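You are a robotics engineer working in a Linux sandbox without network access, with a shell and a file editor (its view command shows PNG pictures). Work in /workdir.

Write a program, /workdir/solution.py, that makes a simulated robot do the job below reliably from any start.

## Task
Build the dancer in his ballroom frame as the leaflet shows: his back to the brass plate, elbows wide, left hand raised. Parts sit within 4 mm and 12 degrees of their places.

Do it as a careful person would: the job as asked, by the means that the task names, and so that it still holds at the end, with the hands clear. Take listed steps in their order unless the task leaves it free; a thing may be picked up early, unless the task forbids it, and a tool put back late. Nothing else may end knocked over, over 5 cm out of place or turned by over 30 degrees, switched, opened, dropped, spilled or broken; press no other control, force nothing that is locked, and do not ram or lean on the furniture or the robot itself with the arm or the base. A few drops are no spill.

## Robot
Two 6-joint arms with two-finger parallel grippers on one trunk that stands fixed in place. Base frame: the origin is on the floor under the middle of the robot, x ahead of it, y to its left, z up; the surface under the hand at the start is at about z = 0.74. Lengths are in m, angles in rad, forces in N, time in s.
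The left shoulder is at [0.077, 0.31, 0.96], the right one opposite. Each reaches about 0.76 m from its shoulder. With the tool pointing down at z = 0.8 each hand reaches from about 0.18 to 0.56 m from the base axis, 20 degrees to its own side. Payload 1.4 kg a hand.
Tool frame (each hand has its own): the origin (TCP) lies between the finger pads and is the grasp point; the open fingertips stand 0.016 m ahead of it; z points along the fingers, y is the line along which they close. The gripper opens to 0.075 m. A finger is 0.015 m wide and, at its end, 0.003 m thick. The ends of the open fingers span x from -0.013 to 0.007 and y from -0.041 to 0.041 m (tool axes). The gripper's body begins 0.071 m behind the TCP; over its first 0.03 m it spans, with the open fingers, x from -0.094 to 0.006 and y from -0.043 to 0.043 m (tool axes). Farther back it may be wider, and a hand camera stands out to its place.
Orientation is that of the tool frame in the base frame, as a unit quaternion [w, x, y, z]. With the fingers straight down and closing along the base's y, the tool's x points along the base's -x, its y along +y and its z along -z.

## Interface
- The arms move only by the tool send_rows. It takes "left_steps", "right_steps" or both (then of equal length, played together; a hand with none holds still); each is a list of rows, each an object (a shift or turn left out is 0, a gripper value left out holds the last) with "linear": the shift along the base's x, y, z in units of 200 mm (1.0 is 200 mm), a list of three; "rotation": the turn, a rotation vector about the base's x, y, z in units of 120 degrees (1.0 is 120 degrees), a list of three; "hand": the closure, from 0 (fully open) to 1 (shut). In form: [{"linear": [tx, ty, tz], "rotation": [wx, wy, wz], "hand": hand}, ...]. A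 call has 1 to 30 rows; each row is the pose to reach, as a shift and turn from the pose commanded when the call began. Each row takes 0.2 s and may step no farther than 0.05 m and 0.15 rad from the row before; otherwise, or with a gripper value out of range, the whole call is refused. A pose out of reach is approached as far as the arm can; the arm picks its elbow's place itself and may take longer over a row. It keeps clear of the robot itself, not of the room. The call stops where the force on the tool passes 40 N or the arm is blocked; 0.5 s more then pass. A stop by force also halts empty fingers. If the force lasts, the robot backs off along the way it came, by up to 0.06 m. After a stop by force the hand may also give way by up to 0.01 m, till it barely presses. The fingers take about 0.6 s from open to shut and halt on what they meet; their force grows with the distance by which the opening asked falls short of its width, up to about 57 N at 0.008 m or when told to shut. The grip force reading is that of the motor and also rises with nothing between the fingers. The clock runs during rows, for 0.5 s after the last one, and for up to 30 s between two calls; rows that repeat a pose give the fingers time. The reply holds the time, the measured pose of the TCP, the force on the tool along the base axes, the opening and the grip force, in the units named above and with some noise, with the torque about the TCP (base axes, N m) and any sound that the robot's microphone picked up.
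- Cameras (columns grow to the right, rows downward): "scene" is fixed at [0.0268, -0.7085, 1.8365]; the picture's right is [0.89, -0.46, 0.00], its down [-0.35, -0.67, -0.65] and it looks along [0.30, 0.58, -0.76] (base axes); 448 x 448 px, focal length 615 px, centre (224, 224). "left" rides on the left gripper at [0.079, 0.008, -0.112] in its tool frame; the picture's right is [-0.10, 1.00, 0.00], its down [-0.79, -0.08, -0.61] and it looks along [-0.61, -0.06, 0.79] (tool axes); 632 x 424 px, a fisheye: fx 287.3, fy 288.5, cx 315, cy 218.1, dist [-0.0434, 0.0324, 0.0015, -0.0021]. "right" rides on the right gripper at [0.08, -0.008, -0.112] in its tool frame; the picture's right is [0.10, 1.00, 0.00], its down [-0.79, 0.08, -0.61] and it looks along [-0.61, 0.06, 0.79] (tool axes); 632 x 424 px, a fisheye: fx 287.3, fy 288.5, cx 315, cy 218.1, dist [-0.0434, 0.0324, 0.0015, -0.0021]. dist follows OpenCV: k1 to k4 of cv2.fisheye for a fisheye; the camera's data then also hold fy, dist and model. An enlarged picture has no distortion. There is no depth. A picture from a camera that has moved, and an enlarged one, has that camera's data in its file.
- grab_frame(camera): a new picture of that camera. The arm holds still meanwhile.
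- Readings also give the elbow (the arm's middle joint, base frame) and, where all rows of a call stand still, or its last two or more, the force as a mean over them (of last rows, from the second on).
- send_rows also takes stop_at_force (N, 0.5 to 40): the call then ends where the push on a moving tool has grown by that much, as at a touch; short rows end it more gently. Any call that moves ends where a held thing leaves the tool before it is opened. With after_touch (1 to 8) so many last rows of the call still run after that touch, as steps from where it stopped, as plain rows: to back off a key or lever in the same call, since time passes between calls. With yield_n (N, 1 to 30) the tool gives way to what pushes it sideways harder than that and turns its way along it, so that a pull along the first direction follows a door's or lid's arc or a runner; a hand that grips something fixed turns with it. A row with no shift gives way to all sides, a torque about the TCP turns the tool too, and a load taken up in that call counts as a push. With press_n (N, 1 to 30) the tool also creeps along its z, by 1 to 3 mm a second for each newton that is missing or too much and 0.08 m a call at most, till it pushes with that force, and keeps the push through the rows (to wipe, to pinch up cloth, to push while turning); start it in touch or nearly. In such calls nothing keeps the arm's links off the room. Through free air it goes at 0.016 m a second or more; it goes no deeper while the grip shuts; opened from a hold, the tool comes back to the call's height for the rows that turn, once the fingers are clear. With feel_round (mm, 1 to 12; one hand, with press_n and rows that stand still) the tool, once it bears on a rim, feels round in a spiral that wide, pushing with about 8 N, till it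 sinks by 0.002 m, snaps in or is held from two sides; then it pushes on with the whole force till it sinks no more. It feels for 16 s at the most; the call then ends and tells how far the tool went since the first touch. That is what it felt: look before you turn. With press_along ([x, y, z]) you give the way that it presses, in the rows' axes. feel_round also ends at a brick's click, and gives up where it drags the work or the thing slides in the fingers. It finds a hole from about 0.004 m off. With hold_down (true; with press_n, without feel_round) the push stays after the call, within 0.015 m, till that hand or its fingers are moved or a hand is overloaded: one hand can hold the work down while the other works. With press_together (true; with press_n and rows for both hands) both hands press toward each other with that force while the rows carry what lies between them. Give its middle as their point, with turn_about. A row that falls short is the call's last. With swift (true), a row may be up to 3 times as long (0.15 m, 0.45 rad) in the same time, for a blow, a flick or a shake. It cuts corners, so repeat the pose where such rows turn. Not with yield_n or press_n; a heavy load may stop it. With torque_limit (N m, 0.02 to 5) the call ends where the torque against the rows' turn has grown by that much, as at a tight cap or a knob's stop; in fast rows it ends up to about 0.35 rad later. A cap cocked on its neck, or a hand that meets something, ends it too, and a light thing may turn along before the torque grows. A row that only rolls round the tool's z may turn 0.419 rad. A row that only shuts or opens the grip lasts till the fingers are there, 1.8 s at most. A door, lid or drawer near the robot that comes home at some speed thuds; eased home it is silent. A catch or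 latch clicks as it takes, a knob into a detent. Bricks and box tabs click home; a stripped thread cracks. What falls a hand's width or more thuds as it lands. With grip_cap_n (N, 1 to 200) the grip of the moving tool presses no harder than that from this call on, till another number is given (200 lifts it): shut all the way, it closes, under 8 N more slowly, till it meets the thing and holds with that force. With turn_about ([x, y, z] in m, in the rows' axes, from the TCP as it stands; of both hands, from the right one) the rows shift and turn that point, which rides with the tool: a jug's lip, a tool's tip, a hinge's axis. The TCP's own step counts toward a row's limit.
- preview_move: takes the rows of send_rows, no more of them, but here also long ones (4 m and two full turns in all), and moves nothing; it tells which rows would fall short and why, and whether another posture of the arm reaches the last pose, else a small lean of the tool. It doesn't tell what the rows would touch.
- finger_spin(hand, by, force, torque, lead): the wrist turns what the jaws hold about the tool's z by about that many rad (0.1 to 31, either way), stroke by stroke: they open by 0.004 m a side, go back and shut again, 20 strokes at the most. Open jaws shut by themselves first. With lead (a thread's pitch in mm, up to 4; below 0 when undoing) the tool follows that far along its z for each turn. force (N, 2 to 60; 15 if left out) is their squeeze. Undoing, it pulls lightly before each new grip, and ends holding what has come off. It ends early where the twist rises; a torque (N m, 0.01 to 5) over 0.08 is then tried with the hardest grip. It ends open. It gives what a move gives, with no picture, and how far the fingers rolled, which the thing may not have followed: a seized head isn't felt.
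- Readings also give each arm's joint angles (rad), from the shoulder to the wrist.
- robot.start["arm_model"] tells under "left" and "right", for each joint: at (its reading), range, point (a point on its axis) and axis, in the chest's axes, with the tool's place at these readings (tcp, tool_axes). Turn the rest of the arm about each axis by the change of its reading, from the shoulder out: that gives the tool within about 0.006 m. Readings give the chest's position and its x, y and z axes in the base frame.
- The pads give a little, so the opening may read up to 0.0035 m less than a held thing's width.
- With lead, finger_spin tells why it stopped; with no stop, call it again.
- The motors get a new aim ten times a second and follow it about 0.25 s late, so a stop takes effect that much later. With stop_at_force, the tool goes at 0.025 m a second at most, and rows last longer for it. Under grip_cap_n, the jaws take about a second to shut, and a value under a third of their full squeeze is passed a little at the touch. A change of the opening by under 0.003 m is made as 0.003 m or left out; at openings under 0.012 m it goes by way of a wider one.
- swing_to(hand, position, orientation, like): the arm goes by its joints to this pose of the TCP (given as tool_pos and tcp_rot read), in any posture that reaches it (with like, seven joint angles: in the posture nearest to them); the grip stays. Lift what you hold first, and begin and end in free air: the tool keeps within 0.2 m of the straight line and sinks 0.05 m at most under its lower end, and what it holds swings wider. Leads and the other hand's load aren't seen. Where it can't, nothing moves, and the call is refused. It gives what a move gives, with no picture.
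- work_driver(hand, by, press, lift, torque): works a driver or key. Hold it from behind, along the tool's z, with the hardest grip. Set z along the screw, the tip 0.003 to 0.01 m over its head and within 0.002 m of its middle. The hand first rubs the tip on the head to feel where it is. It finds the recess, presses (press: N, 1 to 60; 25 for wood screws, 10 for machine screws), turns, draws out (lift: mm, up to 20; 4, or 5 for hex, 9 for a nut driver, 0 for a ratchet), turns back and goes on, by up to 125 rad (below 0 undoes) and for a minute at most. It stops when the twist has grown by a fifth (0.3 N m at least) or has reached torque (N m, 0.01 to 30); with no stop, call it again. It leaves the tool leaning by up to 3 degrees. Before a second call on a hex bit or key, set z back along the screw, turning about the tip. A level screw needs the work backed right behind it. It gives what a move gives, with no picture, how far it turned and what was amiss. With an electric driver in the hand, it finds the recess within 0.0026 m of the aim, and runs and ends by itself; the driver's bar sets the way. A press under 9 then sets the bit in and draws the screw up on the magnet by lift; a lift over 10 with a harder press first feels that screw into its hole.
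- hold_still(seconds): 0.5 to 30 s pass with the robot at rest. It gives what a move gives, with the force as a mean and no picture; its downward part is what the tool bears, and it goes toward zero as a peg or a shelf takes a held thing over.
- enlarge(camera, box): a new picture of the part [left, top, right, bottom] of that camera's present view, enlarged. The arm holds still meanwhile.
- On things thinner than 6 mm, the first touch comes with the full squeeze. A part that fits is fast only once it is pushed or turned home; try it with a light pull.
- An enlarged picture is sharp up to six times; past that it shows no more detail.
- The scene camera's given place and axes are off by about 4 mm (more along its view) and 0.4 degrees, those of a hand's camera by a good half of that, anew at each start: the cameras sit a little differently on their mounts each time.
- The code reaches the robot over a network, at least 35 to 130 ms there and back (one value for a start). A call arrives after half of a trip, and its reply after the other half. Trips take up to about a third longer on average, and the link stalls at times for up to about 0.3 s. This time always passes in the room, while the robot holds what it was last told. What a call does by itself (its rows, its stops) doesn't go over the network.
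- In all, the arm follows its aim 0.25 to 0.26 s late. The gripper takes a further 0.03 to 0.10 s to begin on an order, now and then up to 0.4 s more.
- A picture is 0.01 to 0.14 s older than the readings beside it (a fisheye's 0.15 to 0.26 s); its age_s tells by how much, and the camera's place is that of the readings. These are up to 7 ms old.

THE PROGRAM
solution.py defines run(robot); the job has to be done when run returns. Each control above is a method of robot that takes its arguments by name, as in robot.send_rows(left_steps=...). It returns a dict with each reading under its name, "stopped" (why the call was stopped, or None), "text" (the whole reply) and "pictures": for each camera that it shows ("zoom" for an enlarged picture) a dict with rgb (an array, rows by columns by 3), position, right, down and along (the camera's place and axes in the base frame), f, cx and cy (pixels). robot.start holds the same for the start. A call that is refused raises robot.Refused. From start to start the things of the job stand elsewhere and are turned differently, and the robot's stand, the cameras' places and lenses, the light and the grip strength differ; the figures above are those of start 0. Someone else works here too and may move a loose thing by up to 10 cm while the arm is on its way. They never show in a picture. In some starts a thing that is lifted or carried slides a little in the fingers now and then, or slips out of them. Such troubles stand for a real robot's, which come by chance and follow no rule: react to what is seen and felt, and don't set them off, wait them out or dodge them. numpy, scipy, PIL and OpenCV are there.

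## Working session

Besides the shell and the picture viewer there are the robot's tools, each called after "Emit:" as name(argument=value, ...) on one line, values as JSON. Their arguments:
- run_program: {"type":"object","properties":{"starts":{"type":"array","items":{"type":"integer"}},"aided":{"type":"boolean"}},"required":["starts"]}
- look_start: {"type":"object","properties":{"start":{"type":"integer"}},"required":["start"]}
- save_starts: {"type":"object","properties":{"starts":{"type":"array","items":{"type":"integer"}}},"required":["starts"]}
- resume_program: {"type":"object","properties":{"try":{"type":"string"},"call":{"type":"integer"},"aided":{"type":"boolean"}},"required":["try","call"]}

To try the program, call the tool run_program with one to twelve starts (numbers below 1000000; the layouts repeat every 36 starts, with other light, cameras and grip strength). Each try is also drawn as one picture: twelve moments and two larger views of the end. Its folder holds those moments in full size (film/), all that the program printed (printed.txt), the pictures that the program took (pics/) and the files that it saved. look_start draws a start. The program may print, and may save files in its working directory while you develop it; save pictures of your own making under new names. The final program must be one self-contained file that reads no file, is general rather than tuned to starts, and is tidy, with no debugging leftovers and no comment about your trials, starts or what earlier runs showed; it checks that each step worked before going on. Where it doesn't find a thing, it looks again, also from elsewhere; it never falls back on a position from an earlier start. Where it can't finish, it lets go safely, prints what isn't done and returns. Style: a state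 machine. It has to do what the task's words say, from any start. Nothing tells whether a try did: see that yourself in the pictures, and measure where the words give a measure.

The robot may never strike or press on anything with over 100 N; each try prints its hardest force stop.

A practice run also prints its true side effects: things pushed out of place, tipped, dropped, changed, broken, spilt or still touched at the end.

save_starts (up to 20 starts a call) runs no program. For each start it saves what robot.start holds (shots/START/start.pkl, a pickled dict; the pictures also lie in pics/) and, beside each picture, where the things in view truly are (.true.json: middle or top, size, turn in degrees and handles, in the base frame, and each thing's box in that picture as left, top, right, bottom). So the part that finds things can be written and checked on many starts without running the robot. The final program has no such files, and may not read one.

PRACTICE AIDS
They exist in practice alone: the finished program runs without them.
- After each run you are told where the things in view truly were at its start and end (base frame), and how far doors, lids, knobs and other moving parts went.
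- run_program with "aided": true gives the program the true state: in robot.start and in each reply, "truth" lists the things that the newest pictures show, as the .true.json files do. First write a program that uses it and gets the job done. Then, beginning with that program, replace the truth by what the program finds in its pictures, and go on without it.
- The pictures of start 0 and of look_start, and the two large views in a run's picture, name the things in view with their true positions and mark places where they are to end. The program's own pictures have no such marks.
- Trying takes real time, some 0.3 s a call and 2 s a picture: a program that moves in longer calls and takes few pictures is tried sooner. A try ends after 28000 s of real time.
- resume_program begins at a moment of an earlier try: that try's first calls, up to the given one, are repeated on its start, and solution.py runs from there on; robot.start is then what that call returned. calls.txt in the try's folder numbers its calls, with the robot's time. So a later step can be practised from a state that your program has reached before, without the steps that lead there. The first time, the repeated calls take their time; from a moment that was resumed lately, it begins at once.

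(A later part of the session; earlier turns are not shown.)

```bash
cd /workdir/dev; cat k_plan.py
```

```text
from j_find import *


# ---------------------------------------------------------------- the leaflet's steps

RING_FLIP = pose(about(0, np.pi), 11 * MM * EZ)    # a waist ring is the same either way up


class Step:
    """One part goes down on a peg. Its seat (mm, degrees) is given in the axes of the thing that bears the peg."""

    def __init__(self, name, kind, bearer, seat, yaw, peg_length, turns=1):
        self.name, self.kind, self.bearer, self.length = name, kind, bearer, peg_length * MM
        self.seat = pose(about(2, yaw * DEG), np.multiply(seat, MM))
        self.seats = self.seat @ pose(about(2, np.arange(turns) * 2 * np.pi / turns))
        if kind == 'waist ring':
            self.seats = np.concatenate([self.seats, self.seats @ RING_FLIP])

    def locks(self, step):
        """Whether this step's part keeps that of another step from coming off."""
        apart = self.seat[:3, 3] - step.seat[:3, 3]
        return self.bearer == step.name or (self.bearer == step.bearer and apart[2] > 0 and abs(apart[0]) < 20 * MM)


STEPS = [
    *[Step(f'{side} {kind}', kind, 'plinth', (x, -7.5, z), 0, 164 - z, turns)
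      for kind, z, turns in (('shoe', 17, 1), ('shin', 30.7, 4), ('thigh', 90.1, 4)) for side, x in (('left', -16.65), ('right', 16.65))],
    Step('pelvis', 'pelvis', 'plinth', (0, -7.5, 149.5), 0, 14.5, 2),
    Step('lower waist ring', 'waist ring', 'pelvis', (0, 0, 30), 0, 44, 2),
    Step('upper waist ring', 'waist ring', 'pelvis', (0, 0, 40.9), 0, 33.1, 2),
    Step('chest', 'chest', 'pelvis', (0, 0, 51.2), 0, 22.8),
    Step('left scapula', 'left scapula', 'chest', (-30.7, 0, 42), 0, 23.9),
    Step('right scapula', 'right scapula', 'chest', (30.7, 0, 42), 0, 23.9),
    Step('left upper arm', 'upper arm', 'chest', (-30.7, 0, 49.8), 165, 16.1),
    Step('right upper arm', 'upper arm', 'chest', (30.7, 0, 49.8), 15, 16.1),
    Step('raised forearm', 'raised forearm', 'left upper arm', (55.5, 0, 8.9), 0, 8.4),
    Step('level forearm', 'level forearm', 'right upper arm', (55.5, 0, 8.9), 90, 8.4),
    Step('raised hand', 'raised hand', 'raised forearm', (11.4, 0, 49.7), 0, 9.2),
    Step('level hand', 'level hand', 'level forearm', (47.45, 0, -0.8), 0, 9.2),
    Step('neck ring', 'neck ring', 'chest', (0, 0, 67.8), 0, 26, 4),
    Step('head', 'head', 'chest', (0, 0, 78), 0, 15.8),
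]


# ---------------------------------------------------------------- grips

def around(axis=EZ, start=EX, angles=range(0, 180, 15)):
    """Lines across an axis, at these angles (degrees) from a start."""
    axes = frame(axis, start)
    return [np.cos(angle * DEG) * axes[:, 0] + np.sin(angle * DEG) * axes[:, 1] for angle in angles]


ROLLED, SWUNG = around(EX, EY, (0, 15, 30, 45, 68, 90, 112, 135, 150, 165)), around(EZ, EY, range(-45, 46, 15))
# Where each part may be pinched: a point (mm), the lines along which the fingers close, and a cost.
PINCHES = {
    'shoe': [((0, 3, 6.5), [EX], 0), ((0, 14, 6), [EX], 0.1), ((0, 12.85, 5), [EY], 1.5), ((0, 8, 7), [EZ], 1)],
    'shin': [((0, 0, 33), around(), 0.1), ((0, 0, 44), around(), 0)],
    'thigh': [((0, 0, 34), around(), 0.2), ((0, 0, 46), around(), 0)],
    'pelvis': [((0, 0, 15), [EY], 0), ((0, 0, 13), [EX], 0.8), ((0, 0, 48), [EX, EY], 0.2), ((0, 0, 62), [EX, EY], 0.4)],
    'waist ring': [((0, 0, 5.5), [EY], 0), ((0, 0, 5.5), [EX], 0.5), ((14, 0, 5.5), [EZ], 0.5), ((-14, 0, 5.5), [EZ], 0.5)],
    'chest': [((0, 0, 29), [EY], 0), ((0, 0, 50), [EY], 0.5), ((0, 0, 80), [EX, EY], 0.3), ((0, 0, 86), [EX, EY], 0.4),
              ((0, 0, 11), [EX], 2), *[((x * 30.7, 0, 59), around(angles=(15 * x, 90 + 15 * x)), 1.5) for x in (-1, 1)],
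              *[((x, y, 21), [EZ], 1.5) for x in (-22, 22) for y in (-8, 8)]],
    'upper arm': [((0, 0, 9), SWUNG, 0.4), ((19, 0, 9), ROLLED, 0)],
    'raised forearm': [((1.5, 0, 12), around(), 0.3), ((4.2, 0, 24), around((1, 0, 4)), 0), ((7.5, 0, 37), around((1, 0, 3.5)), 0.3)],
    'level forearm': [((0, 0, 4.5), SWUNG, 0.4), ((22, 0, 0), ROLLED, 0)],
    'raised hand': [((0, 0, 7), around(angles=range(-30, 31, 15)), 0.1), ((0, 0, 20), [EX], 0.3), ((0, 0, 27), [EY], 0.6)],
    'level hand': [((0, 0, 5), SWUNG, 0.3), ((20, 0, 1.6), [EY], 0), ((26, 0, 3), [EY], 0.3), ((32, 0, 1.6), [EZ], 1.2), ((0, 0, 4.5), [EZ], 0.5)],
    'neck ring': [((0, 0, 5.5), around(), 0), ((0, 0, 7.5), around(), 0.3), ((0, 0, 5.5), [EZ], 1)],
    'head': [((0, -0.6, 26), around(), 0)],
}
for _side, _kind in ((-1, 'left scapula'), (1, 'right scapula')):
    PINCHES[_kind] = [((0, -14, 3.9), [EX], 0), ((0, -2, 3.9), [EX], 0), ((0, -8, 3.9), [EY], 0.1), ((0, -12, 3.9), [EZ], 0.5),
                      ((-15 * _side, -24.4, -14), [EY], 0.8), ((-17 * _side, -24.4, 1), [EY], 0.8)]
# Where on the pads (tool axes, mm) the pinched point may lie, and a cost.
PADS = [((0, 0, 3), 0), ((0, 0, 8), 0.15), ((0, 0, 11.5), 0.5), ((3.5, 0, 11), 0.7), ((-3.5, 0, 11), 0.7)]


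def backed(tools, distance):
    return shifted(tools, -distance * tools[..., :3, 2])


class Grips:
    """Ways to hold a part: the tool's poses in the part's axes, the widths between the pads, costs, and how far the
    fingers open. A grip that is already taken is known better than one that is planned, and gets some leeway."""

    def __init__(self, shape, found):
        columns = [np.array(column) for column in zip(*found)]
        alone, (poses, widths, _, _) = Space([(shape, np.eye(4))]), columns
        clear = np.min([alone.hand_clear(backed(poses, d), widths + 5 * MM, 3 * MM) for d in (0, 0.01, 0.02)], 0)
        self.poses, self.widths, self.costs, play = (column[(clear > 0.5 * MM) & (widths < WIDEST - 5 * MM)] for column in columns)
        self.openings, self.leeways = np.minimum(self.widths + play, WIDEST), np.zeros(len(self.poses))

    def plus(self, **more):
        joined = copy.copy(self)
        for name, values in more.items():
            setattr(joined, name, np.concatenate([getattr(self, name), values]))
        return joined

    def and_taken(self, arm):
        """These grips, and last the one in which an arm holds the part."""
        width = arm.opening + 1 * MM
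        return self.plus(poses=[inverse(arm.held.T)], widths=[width], costs=[0], openings=[min(width + 13 * MM, WIDEST)], leeways=[2 * MM])


def bite(points, T):
    """Closes the pads of a tool on the points of a part. Gives the tool's pose, the width, which points each pad
    meets, and how far the two places are from lying opposite each other."""
    local = apply(inverse(T), points)
    k = np.flatnonzero((np.abs(local[:, 0]) < 6.4 * MM) & (np.abs(local[:, 2] - 3 * MM) < 10.4 * MM))
    if len(k) < 10:
        return T, 0, (k, k), np.inf
    y = local[k, 1]
    met = k[y < y.min() + 0.5 * MM], k[y > y.max() - 0.5 * MM]
    a, b = (local[side, ::2] for side in met)
    askew = np.linalg.norm(np.maximum(a.min(0) - b.max(0), b.min(0) - a.max(0)).clip(0)) / (np.ptp(y) + 1e-6)
    return shifted(T, T[:3, 1] * (y.min() + y.max()) / 2), np.ptp(y), met, askew


def slant(normals, line):
    return np.arccos(min(abs(unit(normals.sum(0)) @ line), 1))


def pinch(shape, centre, line, cost, pads):
    """The grips of one pinch. Slanted faces cost more, and so do pads that don't bear opposite each other, since they turn the part."""
    points, normals, _ = shape.skin(1.2 * MM)
    along = (points - centre) @ line
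    near = np.linalg.norm(points - centre - along[:, None] * line, axis=1) < 3 * MM
    near &= np.abs(along) < (36 * MM if np.abs(along[near]).min() > 4.5 * MM else 5 * MM)
    ends = along[near].min(), along[near].max()
    cost += min(max(slant(normals[near & (np.abs(along - end) < 2 * MM)], line) for end in ends) / (20 * DEG), 1.2) ** 2
    points = points[(along > ends[0] - 3 * MM) & (along < ends[1] + 3 * MM)]
    across = frame(line, EZ if abs(line[2]) < 0.9 else EX)[:, [1, 2, 0]] @ about(1, np.arange(24) * 15 * DEG)
    rotations = np.concatenate([across, across @ about(2, np.pi)])
    for pad, more in pads:
        for T in pose(rotations, centre - rotations @ pad * MM):
            T, width, _, askew = bite(points, T)
            yield T, width, cost + more + min(askew / 0.2, 1.6) ** 2, 13 * MM


@functools.cache
def grips(kind):
    return Grips(SHAPES[kind], [grip for centre, lines, cost in PINCHES[kind] for line in lines for grip in
                                pinch(SHAPES[kind], np.multiply(centre, MM), line, cost, PADS[:3] if len(lines) > 7 else PADS)])


def improvise(shape, T, space, random, count=2500):
    """Grips made up for a part that lies awkwardly: from above, no deeper than the ground lets them, and opened less."""
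    points, normals, _ = shape.skin(1.2 * MM)
    lines = unit((normals[random.integers(len(points), size=count)] @ T[:3, :3].T + 0.15 * random.normal(size=(count, 3))) * [1, 1, 0.5])
    rotations = frame(lines, -EZ)[..., [1, 2, 0]] @ about(1, random.uniform(-60, 60, count) * DEG)
    rotations = np.where(random.random((count, 1, 1)) < 0.5, rotations, rotations @ about(2, np.pi))
    pads = random.uniform((-4, 0, 2), (4, 0, 12), (count, 3))[..., None] * MM
    for tool in pose(rotations, apply(T, points[random.integers(len(points), size=count)]) - (rotations @ pads)[..., 0]):
        hold, width, _, _ = bite(points, inverse(T) @ tool)
        low = min(space.above(SOLID_FINGERS[side], T @ hold @ jaw(side, width + play)) for side in (1, -1) for play in (0, 8 * MM))
        hold, width, met, askew = bite(points, inverse(T) @ shifted(T @ hold, max(1.2 * MM - low, 0) * EZ))
        if askew < 0.25 and (angle := max(slant(normals[side], hold[:3, 1]) for side in met)) < 32 * DEG:
            rim = min(np.ptp(apply(inverse(hold), points[side])[:, 0]) for side in met)
            yield hold, width, 2 + (angle / (20 * DEG)) ** 2 + (askew / 0.2) ** 2 + (1 - rim / (5 * MM)).clip(0), 8 * MM


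def upright(ups):
    """The rotations that turn these directions upward."""
    return np.swapaxes(frame(ups, [0.8, 0.5, 0.33]), 1, 2)


def resting(kind, up):
    """The rotations in which a part may be put down, to be taken anew; among them the one nearest to its present up."""
    limb = [EZ, -EZ, EY, -EY]
    ups = {'left scapula': [-EZ, (0.7, 0, 0.7), (0, -0.7, 0.7), EY], 'right scapula': [-EZ, (-0.7, 0, 0.7), (0, -0.7, 0.7), EY],
           'level hand': [(0.25, 0, 1), EY, -EY], 'raised hand': [EZ, EX, -EX], 'chest': [EZ, EY, -EY], 'upper arm': limb,
           'level forearm': limb, 'waist ring': [EZ, -EZ], 'neck ring': [EZ, -EZ], 'shoe': [EZ, EX, -EX]}.get(kind, [EZ])
    steady = rests(SHAPES[kind])
    return upright(steady[np.unique((np.array(ups + [up]) @ steady.T).argmax(1))])


# ---------------------------------------------------------------- planning how a part gets to its seat

STAND_OFF, BACK_OFF, LIFT = 18 * MM, 40 * MM, 25 * MM
ON_PEG, THREADED = 5 * MM, 9 * MM    # depths from which a hole has surely found its peg, and from which the fingers may let go
REGRIP_COST, LAST_RESORT, DETOUR_COST = 4.0, 10.0, 40.0    # of one more grip, of too small a margin, and of a way on that isn't known yet


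def penalty(margin, least, enough):
    """A cost that rises as a margin shrinks. Below the least it is that of a last resort, and soon endless."""
    return np.where(margin > least / 4, 2 * ((enough - margin) / (enough - least)).clip(0) ** 2 + LAST_RESORT * (margin < least), np.inf)


def varied(poses, costs, count):
    """The numbers of cheap poses that differ from each other."""
    costs, chosen = costs.copy(), []
    while len(chosen) < count and np.isfinite(costs.min()):
        chosen.append(costs.argmin())
        shift, angle = gap(poses, poses[chosen[-1]])
        costs += (1 - shift / 0.015 - angle / 0.7).clip(0) * 2
        costs[chosen[-1]] = np.inf
    return chosen


class Plan:
    """The next move of a part: which arm holds it how, and where it goes.
    way 'seat': the goal is a seat in the bearer's axes, and the fingers let go at the release height above it.
    way 'table' or 'air': the goal is a pose in the room, in which the part is taken anew."""

    def __init__(self, cost, part, arm, table, grip, way, goal, release=0.0):
        self.cost, self.part, self.arm, self.way, self.goal, self.release = cost, part, arm, way, goal, release
        self.hold, self.width, self.opening = table.poses[grip], table.widths[grip], table.openings[grip]


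class Planner:
    """Finds grips with which a part can be taken and set on its peg, if need be by way of the table or of the other hand."""

    def __init__(self, room):
        self.room = room

    def reach(self, arm, tools, leeways=0):
        """The cost of tool poses for the joints."""
        return penalty(slack(arm.hand.joints(tools, rough=True)) + 15 * leeways, 0.05, 0.25)

    def at_rest(self, arm, space, T, table, costs):
        """The costs of taking or leaving a part in a pose with each grip."""
        tools, openings = T @ table.poses, table.openings
        ways = [tools, backed(tools, BACK_OFF / 2), backed(tools, BACK_OFF), shifted(tools, LIFT * EZ)]
        costs = costs + np.max([self.reach(arm, way, table.leeways) for way in ways], 0)
        clear = np.full(len(tools), FAR)
        for way in ways[:4 if space.balls is None else 3]:
            k = np.flatnonzero(np.isfinite(costs) & (clear > -1 * MM))
            if len(k):
                clear[k] = np.min([clear[k], space.hand_clear(way[k], openings[k], 8 * MM), space.arm_clear(arm.side, way[k])], 0)
        return costs + penalty(clear + table.leeways, 1.5 * MM, 7 * MM)

    def at_seat(self, arm, space, step, seat, table, costs):
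        """The costs of setting a part on its peg with each grip, and how high above its seat each would let go."""
        def tools_at(height, k):
            return shifted(seat, height * EZ) @ table.poses[k]

        alive, best, release = np.flatnonzero(np.isfinite(costs)), np.full(len(costs), np.inf), np.zeros(len(costs))
        clear, strain = np.full(len(costs), 8 * MM), np.zeros(len(costs))
        least = max(step.length - THREADED, 1.5 * MM)
        for height in [step.length + STAND_OFF, step.length + 8 * MM, step.length, *np.linspace(least, 1.5 * MM, int(least / 0.012) + 2)]:
            strain[alive] = np.maximum(strain[alive], self.reach(arm, tools_at(height, alive), table.leeways[alive]))
            alive = alive[np.isfinite(strain[alive]) & (clear[alive] > 0)]
            if not len(alive):
                break
            tools, widths, leeways = tools_at(height, alive), table.widths[alive], table.leeways[alive]
            clear[alive] = np.minimum(clear[alive], np.minimum(space.hand_clear(tools, widths, 8 * MM), space.arm_clear(arm.side, tools)) + leeways)
            if height <= least:
                free = np.min([clear[alive]] + [space.hand_clear(backed(tools, d), widths + 7 * MM, 8 * MM) + leeways
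                                                for d in (0, 0.012, 0.025, BACK_OFF)], 0)
                cost = penalty(free, 1 * MM, 6 * MM) + np.maximum(strain[alive], self.reach(arm, backed(tools, BACK_OFF / 2), leeways)) \
                    + height / 0.025 + (height / 0.04) ** 2
                better = cost < best[alive]
                best[alive[better]], release[alive[better]] = cost[better], height
        return costs + best, release

    def taking(self, part, table):
        """The costs for each arm to come to hold the part with each grip."""
        room, holder = self.room, self.room.holder(part)
        if holder is None:
            space = room.space(without=[part])
            return np.array([self.at_rest(arm, space, self.lying(part, space), table, table.costs) for arm in room.arms])
        leaving = [item for d in (0, BACK_OFF / 2) for item in hand_outline(backed(holder.tool, d), holder.opening + 8 * MM)]
        space = room.space(holder.other, without=[part], extra=leaving)
        return np.array([np.where(table.leeways, 0, np.inf) if arm is holder else
                         self.at_rest(arm, space, part.pose, table, np.where(table.leeways, np.inf, table.costs + 2)) for arm in room.arms])

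    def lying(self, part, space):
        """The pose of a loose part, set on the ground if it seems to be just above or below it."""
        points = apply(part.pose, part.shape.hull)
        hover = (points[:, 2] - space.ground(points, -3 * MM)).min()
        return shifted(part.pose, -hover * EZ) if hover < 3 * MM else part.pose

    def plan(self, part, step, bearer, avoid=()):
        """The cheapest plan for a part, or None. avoid: arms and grips that were tried before."""
        room, holder = self.room, self.room.holder(part)
        space, table = room.space(without=[part]), grips(part.kind).and_taken(holder) if holder else grips(part.kind)
        taking = self.taking(part, table)
        if not holder and ((taking < 3).sum() < 12 or len(avoid) > 3):
            if found := list(improvise(part.shape, self.lying(part, space), space, room.random)):
                table = table.plus(**vars(Grips(part.shape, found)))
                taking = self.taking(part, table)
        if not np.isfinite(taking.min()):
            return None
        dislike = np.zeros_like(taking)
        for arm, hold in avoid:
            shift, angle = gap(table.poses, hold)
            dislike[room.arms.index(arm)] += 2 * ((shift < 12 * MM) & (angle < 25 * DEG))
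        if holder:
            dislike[room.arms.index(holder), -1] = max(dislike[room.arms.index(holder), -1] - 2, 0)

        def direct(wanted):
            """The best plan without a regrip, and the costs of seating the part with each of the wanted grips."""
            found = np.array([[self.at_seat(arm, space, step, bearer.pose @ seat, table, costs) for seat in step.seats]
                              for arm, costs in zip(room.arms, np.where(wanted, 0, np.inf))])
            total = (taking + dislike)[:, None] + found[:, :, 0]
            side, seat, grip = np.unravel_index(total.argmin(), total.shape)
            return Plan(total.min(), part, room.arms[side], table, grip, 'seat', step.seats[seat], found[side, seat, 1, grip]), found[:, :, 0].min(1)

        plans = [direct(taking < taking.min() + REGRIP_COST)[0]]
        if plans[0].cost > taking.min() + REGRIP_COST + 1:
            plans[0], holding = direct(np.ones_like(taking, bool))
            anew = dislike + table.costs + np.where(table.leeways, np.inf, REGRIP_COST)
            for regrips in (1, 2, 3):
                plans += [plan for way in (self.by_air, self.by_table) for plan in way(part, space, table, taking + dislike, holding + anew)]
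                if regrips == 3 or min(plan.cost for plan in plans) < taking.min() + (regrips + 2) * REGRIP_COST:
                    break
                holding = np.minimum(holding, self.foresee(part, table, holding + anew)).clip(max=DETOUR_COST if regrips > 1 else np.inf)
        best = min(plans, key=lambda plan: plan.cost)
        return best if np.isfinite(best.cost) else None

    def foresee(self, part, table, onward):
        """A guess at what it costs to go on from each grip by way of one more regrip.
        onward: the costs of taking the part anew with each grip and going on from there."""
        costs = np.full_like(onward, np.inf)
        for side in (0, 1):
            for last in varied(table.poses, onward[1 - side], 10):
                taker = Space([item for d in (0, 0.02) for item in hand_outline(backed(table.poses[last], d), table.openings[last])])
                clear = taker.hand_clear(table.poses, table.widths + 8 * MM, 9 * MM)
                costs[side] = np.minimum(costs[side], onward[1 - side, last] + 2 + penalty(clear, 3 * MM, 8 * MM))
        for rotation in resting(part.kind, part.pose[2, :3]):
            tools = pose(rotation, -(part.shape.hull @ rotation[2]).min() * EZ) @ table.poses
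            lowest = np.min([apply(T, shape.hull)[..., 2].min(1) for shape, T in hand_outline(tools, table.openings)], 0)
            there = penalty(lowest, 0.5 * MM, 3 * MM) + penalty(-0.6 - tools[:, 2, 2], 0.1, 0.3)
            costs = np.minimum(costs, there + (there + onward).min())
        return costs

    def leave(self, part):
        """A plan to put a held part down anywhere, if need be from a little above the table; or None."""
        holder = self.room.holder(part)
        table = grips(part.kind).and_taken(holder)
        taking = np.full((2, len(table.poses)), np.inf)
        taking[self.room.arms.index(holder), -1] = 0
        space = self.room.space(without=[part])
        plans = [plan for drop in (0, 3, 10) for plan in self.by_table(part, space, table, taking, np.zeros_like(taking), drop * MM)]
        return min(plans, key=lambda plan: plan.cost + plan.release / MM, default=None)

    def tamping(self, part, height):
        """An arm, and its tool's pose in the part's axes, for pushing a part that far down its peg with the shut
        fingertips; or None. They bear on an upward face, well inside its rim and near the hole."""
        room, count = self.room, 4000
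        points, normals, _ = part.shape.skin(1.2 * MM)
        points = points[normals[:, 2] > 0.8]
        around_it = cKDTree(points).query_ball_point(points, 2.5 * MM, return_length=True)
        k = room.random.integers(len(points), size=count)
        rotations = frame(-sphere(2 * count)[:count], [0.3, 0.9, 0.1]) @ about(2, room.random.uniform(0, 2 * np.pi, count))
        corners = ring(square(6 * MM, 2.4 * MM), 13.4 * MM) @ np.swapaxes(rotations, 1, 2)
        touches = pose(rotations, points[k] - corners[np.arange(count), corners[..., 2].argmin(1)])
        costs = np.linalg.norm(points[k, :2], axis=1) / (5 * MM) + 3 * (1 - around_it[k] / around_it.max())
        costs += penalty(Space([(part.shape, np.eye(4))]).hand_clear(shifted(touches, 3 * MM * EZ), np.zeros(count), 4 * MM), 0.5 * MM, 1.5 * MM)
        space, tools, found = room.space(without=[part]), part.pose @ touches, []
        ways = [shifted(tools, -(height + 1 * MM) * EZ)] + [backed(shifted(tools, 5 * MM * EZ), d) for d in (0, BACK_OFF / 2, BACK_OFF)]
        for arm in room.arms:
            total = costs + np.max([self.reach(arm, way) for way in ways], 0)
            k = np.argsort(total)[:600]
            clear = np.min([np.minimum(space.hand_clear(way[k], np.zeros(len(k)), 6 * MM), space.arm_clear(arm.side, way[k])) for way in ways], 0)
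            total = total[k] + penalty(clear, 0.7 * MM, 4 * MM)
            found.append((total.min(), arm, touches[k[total.argmin()]]))
        cost, arm, touch = min(found, key=lambda item: item[0])
        return (arm, touch) if np.isfinite(cost) else None

    def by_air(self, part, space, table, taking, onward):
        """Plans in which the other hand takes the part over."""
        pairs = []
        for side in (0, 1):
            lasts = np.array(varied(table.poses, onward[1 - side], 120))
            for first in varied(table.poses, taking[side], 20 if len(lasts) else 0):
                giver = Space([item for d, more in ((0, 0), (0, 8 * MM), (BACK_OFF / 2, 8 * MM))
                               for item in hand_outline(backed(table.poses[first], d), table.widths[first] + more)])
                clear = np.min([giver.hand_clear(backed(table.poses[lasts], d), table.openings[lasts], 9 * MM) for d in (0, 0.02)], 0)
                costs = taking[side, first] + onward[1 - side, lasts] + penalty(clear, 2.5 * MM, 8 * MM)
                pairs += [(costs[k], side, first, lasts[k]) for k in np.argsort(costs)[:3] if np.isfinite(costs[k])]
        for cost, side, first, last in sorted(pairs)[:12]:
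            meeting = self.meeting(self.room.arms[side], space, table.poses[[first, last]], table.openings[last])
            if meeting is not None:
                return [Plan(cost, part, self.room.arms[side], table, first, 'air', meeting)]
        return []

    def meeting(self, giver, space, holds, opening):
        """A pose for a part in which two hands can hold it at once, or None."""
        room, count = self.room, 20000
        arms = giver, giver.other
        places = pose(Rotation.random(count, room.random).as_matrix(), room.random.uniform((0.26, -0.2, 0.84), (0.45, 0.25, 1.12), (count, 3)))
        costs = 4 * places[:, 2, 3] + sum(self.reach(arm, backed(places @ hold, d)) for arm, hold in zip(arms, holds) for d in (0, BACK_OFF))
        for k in np.argsort(costs)[:min(150, np.isfinite(costs).sum())]:
            tools = places[k] @ holds
            ways = [np.stack([tool, backed(tool, BACK_OFF)]) for tool in tools]
            if all(min(space.hand_clear(way, opening).min(), space.arm_clear(arm.side, way, ball_centres(other.side, other.hand.joints(tool))).min())
                   > 18 * MM for arm, other, way, tool in zip(arms, arms[::-1], ways, tools[::-1])):
                return places[k]
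        return None

    def places(self, part, space, rotations):
        """Poses, with these rotations and any turn about the upright, in which a part might be put down on free places of the table."""
        room, shape = self.room, part.shape
        spots = flat_poses(room.table.T, np.arange(-0.12, 0.25, 0.015), np.arange(-0.45, 0.46, 0.015))[:, :3, 3]
        spots[:, 2] = space.ground(spots)
        points = space.bundles.reshape(-1, 3)
        points = points[(points[:, 2] > TABLE_HEIGHT + MAT_HEIGHT + 0.5 * MM) & (points[:, 2] < 1.1)]
        low = points[:, 2] < TABLE_HEIGHT + 0.05
        free = np.min([cKDTree(points[low, :2]).query(spots[:, :2])[0], cKDTree(points[~low, :2]).query(spots[:, :2])[0] - 0.035,
                       np.abs(space.off_mats(spots)) + 0.012], 0) - shape.radius
        chosen = []
        for want in ((0.3, 0.02), (0.4, 0.0), (0.33, -0.14), (0.4, 0.2), (0.38, 0.36), (0.3, 0.3)):
            merit = np.minimum(free, 0.05) - 0.25 * np.linalg.norm(spots[:, :2] - want, axis=1)
            merit[free < 0.015] = -np.inf
            if np.isfinite(merit.max()):
                chosen.append(merit.argmax())
                free[np.linalg.norm(spots - spots[chosen[-1]], axis=1) < 0.03] = 0
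        rotations = (about(2, np.arange(12) * 30 * DEG) @ rotations[:, None]).reshape(-1, 3, 3)
        offsets = -rotations @ shape.middle
        offsets[:, 2] = -(rotations[:, 2] @ shape.hull.T).min(1)
        return pose(rotations, spots[chosen][:, None] + offsets).reshape(-1, 4, 4)

    def by_table(self, part, space, table, taking, onward, drop=0.0):
        """Plans in which the part is put down first; with a drop, it is let go that high by a hand that points down.
        The costs of a place are guessed low, and checked once it looks best."""
        rotations = upright(-inverse(part.T)[None, :3, 2]) if drop else resting(part.kind, part.pose[2, :3])
        arms, places, checked = self.room.arms, shifted(self.places(part, space, rotations), drop * EZ), set()
        costs = np.full((2, len(places), len(table.poses)), np.inf, np.float32)
        useful = np.flatnonzero((taking.min(0) < taking.min() + 6) | (onward.min(0) < onward.min() + 6))
        for p, place in enumerate(places):
            k = useful[table.poses[useful, :3, 2] @ place[2, :3] < -0.3]
            k = k[apply(place @ table.poses[k], PALM.hull)[..., 2].min(1) > space.ground(place[:3, 3]) + 5 * MM]
            for side, arm in enumerate(arms):
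                costs[side, p, k] = self.reach(arm, place @ table.poses[k])
        for _ in range(80 if len(places) else 0):
            total = taking[:, None] + costs + (costs + onward[:, None]).min((0, 2))[:, None]
            side, p, grip = np.unravel_index(total.argmin(), total.shape)
            if not np.isfinite(total.min()):
                break
            if p in checked:
                return [Plan(total.min(), part, arms[side], table, grip, 'table', shifted(places[p], -drop * EZ), drop)]
            checked.add(p)
            for side, arm in enumerate(arms):
                costs[side, p] = self.at_rest(arm, space, places[p], table, np.where(np.isfinite(costs[side, p]), 0, np.inf))
        return []
```

```bash
cd /workdir/dev; cat t21.py; cat drive.py; cat dbg.py; grep -n "MAT\|STAND\|BEAM\|PLINTH\|BASKET\|TABLE" d_parts.py a_geom.py | cut -c1-220
```

```text
"""replays the whole pictures of a run (any planning), prints mat support"""
import os
os.environ['OMP_NUM_THREADS']=os.environ['OPENBLAS_NUM_THREADS']='1'
import sys,time,pickle
from l_job import *
import dbg,drive,viz,pc
np.set_printoptions(precision=1,suppress=True,linewidth=200)
def go(run,last,verbose):
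    rp=dbg.Replay(run)
    if rp.start is None: rp.start=pickle.load(open('/workdir/shots/%s/start.pkl'%run.split('start')[1],'rb'))
    J=Job(rp);R=J.room;F=J.finder;out=[]
    obs=R.observe
    def observe(pictures,things,*a,**k):
        v=obs(pictures,things,*a,**k)
        if things[0].kind=='mat':
            out.append('%d:'%n+'/'.join('%.0f'%(100*s) for t,s in v.items() if s is not None and t.kind=='mat')+('*' if k.get('nudges') else ''))
            for i,(p,th,bl) in enumerate(R.views(pictures,things) if verbose else []): cv2.imwrite(f'/tmp/s{n}_{i}.jpg',viz.draw(p,th,bl,count=150)[...,::-1])
        return v
    R.observe=observe;first=[]
    for n in sorted(rp.replies):
        name,r=rp.replies[n]
        if n>last: break
        if 'left_tool_pos' in r:
            for a in R.arms: a.note(r)
        if name=='grab_frame':
            side=next(iter(r['pictures']));arm=R.arms[side=='right']
            data={**r['pictures'][side],'rgb':cv2.imread(pc.find(run,n))[...,::-1]}
            arm.frame=lambda:arm.picture(data)
            if len(first)<2:
                first.append(arm.frame());R.observe(first[-1:],arm.fingers,3*MM)
                if len(first)==2: F.find_table(first)
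            else: F.take_stock(arm,[])
    print(run,' '.join(out),flush=True)
v='-v' in sys.argv
for run in sys.argv[2:]:
    if run!='-v':
        if not v:
            import builtins,j_find;j_find.print=lambda *a,**k:None
        go(run,int(sys.argv[1]),v)
"""dev driver: logs states, checkpoints each step, draws fits"""
import os,sys,glob,json,traceback,time,pickle
from l_job import *
import dbg,viz
np.set_printoptions(precision=1,suppress=True,linewidth=200)
def mend(J):
    r=J.room;r.arms[0].other,r.arms[1].other=r.arms[::-1]
    for o,k,v in [(r,'lost',[]),(J.finder,'plinth_lost',False),(J,'at_peg',False),(J,'reviewed',False),(J,'reviews',0),(J,'searches',0),(J,'looks',0),(J,'tamps',0)]+[]:
        if not hasattr(o,k): setattr(o,k,v)
    pass
    if J.step: J.step=next(s for s in STEPS if s.name==J.step.name)
def number(): return int(os.getcwd().split('start')[-1])
def drive(robot,stop=None,resume=None,patch=None,cap=1e9,skip=()):
    sys.stdout=open('log.txt','w',1);os.makedirs('ck',exist_ok=True);os.makedirs('v',exist_ok=True)
    pickle.dump(dict(robot.start),open('start.pkl','wb'));robot=dbg.Spy(robot)
    STEPS[:]=[s for s in STEPS if not any(k in s.name for k in skip)]
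    if resume:
        path,n=resume;J,name=dbg.load(path,robot);robot.n=n;mend(J)
    else: J=Job(robot);name='survey'
    if patch: patch(J)
    obs=Room.observe
    def observe(room,pictures,things,*a,**k):
        v=obs(room,pictures,things,*a,**k)
        if any(p.fisheye is None for p in pictures) and any(t.kind not in('finger',) for t in things):
            ims=[viz.draw(p,th,bl,count=150) for p,th,bl in room.views(pictures,things)]
            h=max(i.shape[0] for i in ims);im=np.hstack([np.pad(i,((0,h-i.shape[0]),(0,0),(0,0))) for i in ims])
            cv2.imwrite(f'v/{robot.n:04d}.jpg',im[...,::-1],[1,85])
        return v
    Room.observe=observe
    state=getattr(J,name)
    while state:
        name=state.__name__
        p=J.plan
        print(robot.stamp(),name.upper(),J.step.name if J.step else '',f'{p.arm.side} {p.way} c{p.cost:.1f} w{p.width*1000:.0f} rel{p.release*1000:.0f}' if p and name in('approach','carry','put_down','offer') else '')
        if name in('choose','decide','carry','recover','align','approach','verify','seek','review'): 
            dbg.dump((J,name),f'ck/{robot.n:04d}_{name}.pkl')
        if stop and stop(J,name): break
        if time.time()-robot.t0>cap and name in('choose','decide','recover','seek'): break
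        try: state=J.advance(state)
        except Exception: traceback.print_exc(file=sys.stdout);break
    print(robot.stamp(),'END')
"""dev harness: call counting, checkpoints"""
import pickle,io,time,os,sys,resource
import numpy as np
from b_shape import Shape
def registry():
    R={}
    for mod in list(sys.modules.values()):
        if getattr(mod,'__file__',None) and '/workdir/dev/' in mod.__file__ and os.path.basename(mod.__file__)[1]=='_':
            for k,v in vars(mod).items():
                if isinstance(v,Shape): R[k]=v
                elif isinstance(v,(list,dict)) and k.isupper():
                    for kk,vv in (v.items() if isinstance(v,dict) else enumerate(v)):
                        if isinstance(vv,Shape): R[f'{k}/{kk}']=vv
    return R
class Spy:
    def __init__(s,robot,first=0):
        s.robot=robot;s.start=robot.start;s.Refused=robot.Refused;s.n=first;s.last=robot.start;s.t0=time.time();s.clock=0
    def __getattr__(s,name):
        f=getattr(s.robot,name)
        def call(**k):
            r=f(**k);s.n+=1;s.last=r;s.clock=r.get('clock',s.clock)
            if not isinstance(s.robot,Replay):
                with open('replies.pkl','ab') as out: pickle.dump((s.n,name,{**r,'pictures':{c:{**p,'rgb':None} for c,p in r.get('pictures',{}).items()}}),out)
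            if r.get('stopped') or 'short' in r.get('text',''): print('   !!',s.n,name,r.get('stopped'),[l for l in r['text'].split('\n') if 'short' in l])
            for l in r.get('text','').split('\n'):
                if 'sound' in l.lower() or 'heard' in l.lower(): print('   !!',s.n,l)
            return r
        return call
    def stamp(s): return f"[{s.n} t={s.clock:.0f} real={time.time()-s.t0:.0f} cpu={time.process_time():.0f} mem={resource.getrusage(0).ru_maxrss//1024}]"
class Diverged(Exception): pass
class Replay:
    """serves the recorded replies of a run from call n+1 on"""
    class Refused(Exception): pass
    def __init__(s,run,n=0):
        s.run,s.n,s.replies=run,n,{}
        with open(f'/workdir/runs/{run}/replies.pkl','rb') as f:
            while f.peek(1):
                k,name,r=pickle.load(f);s.replies[k]=name,r
        p=f'/workdir/runs/{run}/start.pkl';s.start=pickle.load(open(p,'rb')) if os.path.exists(p) else None
    def __getattr__(s,name):
        def call(**k):
            import pc,cv2
            s.n+=1
            if s.n not in s.replies or s.replies[s.n][0]!=name: raise Diverged((s.n,name))
            r=s.replies[s.n][1]
            if name in('grab_frame','enlarge'): r={**r,'pictures':{c:{**p,'rgb':cv2.imread(pc.find(s.run,s.n))[...,::-1]} for c,p in r['pictures'].items()}}
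            return r
        return call
def dump(obj,path):
    ids={id(v):k for k,v in registry().items()}
    class P(pickle.Pickler):
        def persistent_id(s,o):
            if isinstance(o,Spy): return 'ROBOT'
            if isinstance(o,Shape): return ids.get(id(o))
    with open(path,'wb') as f: P(f).dump(obj)
def load(path,robot=None):
    R=registry()
    class U(pickle.Unpickler):
        def persistent_load(s,k): return robot if k=='ROBOT' else R[k]
    return U(open(path,'rb')).load()
d_parts.py:75:PLINTH_HALF, PLINTH_HEIGHT = np.array([80, 62.5]) * MM, 16 * MM
d_parts.py:76:PLINTH = Shape(
d_parts.py:98:TABLE_HEIGHT, MAT_HEIGHT = 0.74, 8 * MM
d_parts.py:99:TABLE_LOW, TABLE_HIGH = np.array([-0.195, -0.61]), np.array([0.604, 0.61])
d_parts.py:100:MAT_HALF, MAT_OFFSET = np.array([0.1445, 0.1046]), 0.26
d_parts.py:101:MAT = Shape(block(GREEN, (-144.5, 144.5), (-104.6, 104.6), (7.9, 8)))
d_parts.py:102:STANDS = [stands(1), stands(-1)]
d_parts.py:103:BASKET = Shape(block(BLUE, (183, 481), (396, 603), (0, 88)), block(WHITE, (220, 450), (420, 580), (88, 135)))
d_parts.py:126:BEAM = Shape(block(BLACK, (-80, 163), (-434, 434), (794, 860)), block(BLACK, (-75, -10), (-30, 30), (860, 1400)))
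```

```bash
cd /workdir/dev; cat c_vision.py
```

```text
from b_shape import *


# ---------------------------------------------------------------- pictures

def hidden(points, eye, things):
    """Which points the things (shape and pose) cover from the eye."""
    rays = unit(points - eye)
    covered = np.zeros(len(points), bool)
    for shape, T in things:
        to_middle = apply(T, shape.middle) - eye
        test = ~covered & (to_middle @ to_middle - (rays @ to_middle).clip(0) ** 2 < shape.radius ** 2)
        if test.any():
            back = inverse(T)
            covered[test] = shape.hides(apply(back, points[test]), apply(back, eye))
    return covered


class Picture:
    """One camera picture. Its chain of nodes gives the camera's pose in the room."""

    def __init__(self, data, chain=None):
        self.rgb = np.ascontiguousarray(data['rgb'])
        self.size = np.array(self.rgb.shape[1::-1])
        self.focal = np.array([data['f'], data.get('fy', data['f'])])
        self.centre = np.array([data['cx'], data['cy']]) - 0.5
        self.fisheye = np.array(data['dist']) if data.get('model') == 'fisheye' else None
        axes = np.array([data['right'], data['down'], data['along']]).T
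        self.read = pose(Rotation.from_matrix(axes).as_matrix(), data['position'])
        self.chain = chain or [Node(self.read)]
        self.blockers, self.grey = [], np.zeros(3, np.float32)
        self.open = self.bare = None
        self.axis = self.rays(self.size / 2)
        self.cone = np.arccos(self.rays(self.size * np.array([[0, 0], [0, 1], [1, 0], [1, 1]])) @ self.axis).max()

    @property
    def pose(self):
        return chained(self.chain)

    def freeze(self, anchor):
        """Keeps the camera and the hands where they are now, as seen from a node, whatever the robot does next."""
        back = inverse(anchor.pose)
        self.chain = anchor.chain + [Node(back @ self.pose), self.chain[-1]]
        self.blockers = [(shape, anchor.chain + [Node(back @ chained(chain))]) for shape, chain in self.blockers]
        return self

    def stretch(self, angle):
        k, sq = self.fisheye, angle ** 2
        return 1 + sq * (k[0] + sq * (k[1] + sq * (k[2] + sq * k[3])))

    def pixels(self, points):
        """Pixels of points given in the camera's axes."""
        flat, depth = points[..., :2], points[..., 2:]
        if self.fisheye is None:
            return flat / np.maximum(depth, 1e-4) * self.focal + self.centre
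        radius = np.linalg.norm(flat, axis=-1, keepdims=True) + 1e-9
        angle = np.minimum(np.arctan2(radius, depth), 1.5)
        return flat / radius * angle * self.stretch(angle) * self.focal + self.centre

    def rays(self, pixels):
        """Directions of pixels in the camera's axes."""
        flat = (pixels - self.centre) / self.focal
        radius = np.linalg.norm(flat, axis=-1, keepdims=True) + 1e-9
        angle = np.arctan(radius) if self.fisheye is None else radius / self.stretch(radius / self.stretch(radius))
        return np.concatenate([flat / radius * np.sin(angle), np.cos(angle)], -1)

    def project(self, points):
        return self.pixels(apply(inverse(self.pose), points))

    def contains(self, pixels, border=2):
        inside = ((pixels > border) & (pixels < self.size - 1 - border)).all(-1)
        if self.fisheye is not None:
            inside &= np.linalg.norm(pixels - self.centre, axis=-1) < 300
        return inside

    def may_show(self, shape, T):
        middle = apply(inverse(self.pose) @ T, shape.middle)
        distance = np.linalg.norm(middle)
        return distance < shape.radius or np.arccos(middle @ self.axis / distance) < self.cone + np.arcsin(shape.radius / distance)

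    def scale(self, points):
        """Pixels per metre at points given in the camera's axes."""
        return self.focal[0] / (points[..., 2].clip(0.02) if self.fisheye is None else np.linalg.norm(points, axis=-1))

    @functools.lru_cache(maxsize=6)
    def levels(self):
        """Log brightness and two log colour ratios, in full size and halved up to four times."""
        logs = np.log(cv2.GaussianBlur(self.rgb.astype(np.float32), (0, 0), 0.7) + 10)
        levels = [cv2.transform(logs, np.array([[1 / 3, 1 / 3, 1 / 3], [1, -1, 0], [0, -1, 1]], np.float32))]
        for _ in range(4):
            levels.append(cv2.pyrDown(levels[-1]))
        return levels

    def sample(self, pixels, level=0):
        places = (pixels.reshape(pixels.shape[0], -1, 2) / 2 ** level).astype(np.float32)
        values = cv2.remap(self.levels()[level], places, None, cv2.INTER_LINEAR, borderMode=cv2.BORDER_REPLICATE)
        return values.reshape(pixels.shape[:-1] + (3,)) - self.grey

    def hidden(self, points, things=(), but=None):
        """Which points are covered by the things or by the hands, but for the one shape that ends in this node."""
        hands = [(shape, chained(chain)) for shape, chain in self.blockers if chain[-1] is not but]
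        return hidden(points, self.pose[:3, 3], list(things) + hands)

    def explain(self, things, height):
        """Notes which pixels are left open by the hands and by the things, and gives where they meet a level."""
        camera = self.pose
        column, row = np.meshgrid(*[np.arange(1.5, n, 4) for n in self.size])
        rays = self.rays(np.stack([column, row], -1)) @ camera[:3, :3].T
        points = camera[:3, 3] + rays * ((height - camera[2, 3]) / rays[..., 2:].clip(max=-0.05))
        covered = self.hidden(points.reshape(-1, 3), things).reshape(row.shape)
        self.open = ndimage.binary_erosion((rays[..., 2] < -0.05) & ~covered, border_value=1)
        return points

    def open_at(self, pixels):
        column, row = np.moveaxis((pixels.clip(0, self.size - 5) / 4).astype(int), -1, 0)
        return self.contains(pixels) & self.open[row, column]


# Each paint against the table's grey: log brightness and the two log colour ratios, then how widely they scatter.
PAINTS = np.array([[-0.1, 0, 0.04, 0.45, 0.09, 0.09], [-0.8, 0, 0.01, 0.5, 0.1, 0.1], [0.55, 0, 0, 0.4, 0.09, 0.09],
                   [0.1, 0.2, -0.31, 0.6, 0.09, 0.12], [-0.15, 0.9, -0.08, 0.6, 0.25, 0.15], [-0.27, -0.34, -0.04, 0.4, 0.13, 0.12],
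                   [-0.28, 0.3, -0.13, 0.45, 0.11, 0.1], [0, 0, 0, 1.5, 0.2, 0.25], [0.1, 0.2, -0.7, 0.6, 0.15, 0.25],
                   [0.5, 0.03, -0.05, 0.28, 0.1, 0.1], [0.1, -0.22, 0.22, 0.6, 0.15, 0.15]], np.float32)


def looks_like(values, colours, leeway=(1, 1, 1)):
    """How well sampled values match the paints, from 0 to 1."""
    paint = PAINTS[colours]
    away = ((values - paint[..., :3]) / (paint[..., 3:] * np.float32(leeway))) ** 2
    return 1 / (1 + (away.sum(-1) / 2) ** 2)


# ---------------------------------------------------------------- fitting shapes to pictures

class Node:
    """A pose. With a spread (m and rad, own axes, or a covariance) a fit may move it from where it is expected."""

    def __init__(self, T, spread=None):
        self.T = T.copy()
        self.expect(spread)

    def expect(self, spread, T=None):
        self.prior = (self.T if T is None else T).copy()
        self.weight = None
        if spread is not None:
            spread = np.asarray(spread, float)
            self.weight = np.linalg.inv(spread) if spread.ndim == 2 else np.diag(np.repeat(spread, 6 // len(spread)) ** -2.)
        return self

    def offset(self):
        return twist(inverse(self.prior) @ self.T)


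def twist(T):
    return np.concatenate([T[:3, 3], cv2.Rodrigues(T[:3, :3])[0][:, 0]])


def untwist(vector):
    return pose(turn(vector[3:]), vector[:3])


def chained(chain):
    T = chain[0].T
    for node in chain[1:]:
        T = T @ node.T
    return T


class Trace:
    """The edges that a picture shows near the contour of one shape."""
    STEPS = 14

    def __init__(self, picture, shape, chain, others, reach, count):
        self.picture, self.shape, self.chain = picture, shape, chain
        T = chained(chain)
        seen = inverse(picture.pose) @ T
        extent = min(shape.radius, np.linalg.norm(apply(seen, shape.middle)) * picture.cone * 0.8)
        self.spacing = max(0.6 * MM, 8 * extent / count)
        found = shape.contour(inverse(seen)[:3, 3], self.spacing)
        points = apply(seen, found['points'])
        keep = picture.contains(picture.pixels(points), 4) & (points[:, 2] > 0.02)
        if keep.any():
            clear = found['points'][keep] + found['across'][keep] * 0.5 * MM
            keep[keep] = ~picture.hidden(apply(T, clear), others, chain[-1])
        self.found = found = {name: values[keep] for name, values in found.items()}
        self.count = int(keep.sum())
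        if self.count:
            self.search(points[keep], found['along'] @ seen[:3, :3].T, found['across'] @ seen[:3, :3].T, reach)

    def search(self, points, along, across, reach):
        """Keeps the three best edges across each contour point, as planes through the camera."""
        picture, kinds = self.picture, self.found['kinds']
        scale = picture.scale(points)
        self.pixel = 1 / np.median(scale)
        self.step = step = max(reach / (self.STEPS - 3), 0.7 * self.pixel)
        level = int(np.clip(np.log2(step / self.pixel) + 0.3, 0, 4))
        base = picture.pixels(points)
        per_across = picture.pixels(points + across * step) - base
        per_along = picture.pixels(points + along * max(step, 1.5 * self.pixel)) - base
        places = base[:, None, None] + np.arange(-self.STEPS, self.STEPS + 1)[:, None, None] * per_across[:, None, None] \
            + np.arange(-2, 3)[:, None] * per_along[:, None, None] * 0.8
        samples = picture.sample(places, level)
        values = samples.mean(2)
        slope = (values[:, 2:] - values[:, :-2]) * [1, 1.3, 1.3]
        strength = np.linalg.norm(slope, axis=-1)
        left, middle, right = strength[:, :-2], strength[:, 1:-1], strength[:, 2:]
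        sharp = (middle - 0.6 * ndimage.minimum_filter1d(middle, 7, axis=1)).clip(0)
        floor = 0.02 + 1.5 * np.percentile(strength, 35)
        worth = sharp ** 2 / (sharp ** 2 + floor ** 2) * (1 + sharp.clip(max=1)) * (middle >= left) * (middle > right)
        inner = looks_like(values[:, :-4], self.found['colours'][:, None], (3, 1.5, 1.5))
        brighter = slope[:, 1:-1, 0] > 0
        worth *= np.where((kinds == HOLE)[:, None], 0.15 + 0.85 * brighter, 0.15 + 0.85 * inner)
        worth *= picture.contains(places[:, 2:-2, 2])
        best = np.argsort(-worth, 1)[:, :3]
        left, middle, right, self.worth = (np.take_along_axis(v, best, 1) for v in (left, middle, right, worth))
        fine = ((left - right) / np.minimum(2 * (left - 2 * middle + right), -1e-9)).clip(-0.5, 0.5)
        offsets = (best - self.STEPS + 2 + fine) * step
        self.planes = unit(cross(points[:, None] + across[:, None] * offsets[..., None], along[:, None]))
        self.planes *= np.sign(np.sum(self.planes * across[:, None], -1))[..., None]

    def match(self, width):
        """Contour points in the room, the normals of their edges' planes, their misses, and their weights."""
        camera = self.picture.pose
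        points = apply(chained(self.chain), self.found['points'])
        planes = self.planes @ camera[:3, :3].T
        misses = np.einsum('nkj,nj->nk', planes, points - camera[:3, 3])
        chance = self.worth * np.exp(-0.5 * (misses / width) ** 2)
        weights = chance / (chance.sum(1, keepdims=True) + 0.12)
        total = weights.sum(1) + 1e-9
        return points, np.einsum('nk,nkj->nj', weights, planes) / total[:, None], (weights * misses).sum(1) / total, total

    def support(self):
        """For each contour point, how surely an edge lies right on it."""
        if not self.count:
            return np.zeros(0)
        misses = np.einsum('nkj,nj->nk', self.planes, apply(inverse(self.picture.pose) @ chained(self.chain), self.found['points']))
        return (self.worth.clip(max=1) ** 1.5 * np.exp(-0.5 * (misses / (0.4 * MM + 0.6 * self.pixel)) ** 2)).max(1)


def ladder(reach, finest=1.3 * MM):
    """Search distances from coarse to fine."""
    return np.geomspace(reach, finest, max(int(np.log2(reach / finest) + 1.7), 2))


class Fit:
    """Moves the free nodes until the shapes' contours lie on the pictures' edges.

    views: for each picture, the things (shape, chain) to fit and the things that only hide them.
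    tied: further free nodes, and the inverse of their joint covariance.
    """

    def __init__(self, views, reaches, count=160, tied=((), np.zeros((0, 0)))):
        chains = [chain for picture, things, _ in views for chain in [picture.chain] + [c for _, c in things]]
        own = {id(node): node for chain in chains for node in chain if node.weight is not None}
        self.nodes = list(tied[0]) + list(own.values())
        self.slot = {id(node): slice(6 * k, 6 * k + 6) for k, node in enumerate(self.nodes)}
        self.H = self.weight = block_diag(tied[1], *[node.weight for node in own.values()])
        for reach in reaches:
            self.traces = []
            for picture, things, blockers in views:
                placed = [(shape, chained(chain)) for shape, chain in list(things) + list(blockers)]
                self.traces += [Trace(picture, shape, chain, placed[:k] + placed[k + 1:], reach, count)
                                for k, (shape, chain) in enumerate(things)]
            for share in (0.6, 0.45, 0.33, 0.25) if self.nodes else ():
                self.step(reach * share)

    def offsets(self):
        return np.concatenate([node.offset() for node in self.nodes])

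    def levers(self, trace, points, normals):
        """How each free node moves a trace's points along the normals, as seen from its camera."""
        rows = np.zeros((len(points), len(self.weight)))
        for sign, chain in ((1, trace.chain), (-1, trace.picture.chain)):
            T = np.eye(4)
            for node in chain:
                T = T @ node.T
                if id(node) in self.slot:
                    shift, arm = normals @ T[:3, :3], (points - T[:3, 3]) @ T[:3, :3]
                    rows[:, self.slot[id(node)]] += sign * np.hstack([shift, cross(arm, shift)])
        return rows

    def equations(self, width):
        H, g = self.weight.copy(), self.weight @ self.offsets()
        for trace in self.traces:
            if trace.count:
                spread = max(width, 0.8 * trace.step)
                points, normals, misses, weights = trace.match(spread)
                rows = self.levers(trace, points, normals)
                weights = weights * min(1, 30 / trace.count) / ((0.35 * MM) ** 2 + spread ** 2)
                H += rows.T @ (rows * weights[:, None])
                g += rows.T @ (weights * misses)
        return H, g

    def step(self, width):
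        self.H, g = self.equations(width)
        change = -np.linalg.solve(self.H, g)
        for node in self.nodes:
            node.T = node.T @ untwist(change[self.slot[id(node)]])

    def undo(self):
        for node in self.nodes:
            node.T = node.prior

    def covariance(self, node):
        s = self.slot[id(node)]
        return np.linalg.inv(self.H)[s, s]

    def support(self, node=None):
        """The share of the contour (of the thing that ends in this node) that lies on edges, and its point count."""
        found = [t.support() for t in self.traces if node is None or t.chain[-1] is node]
        found = np.concatenate(found) if found else []
        return (float(np.mean(found)) if len(found) else 0.0), len(found)
```

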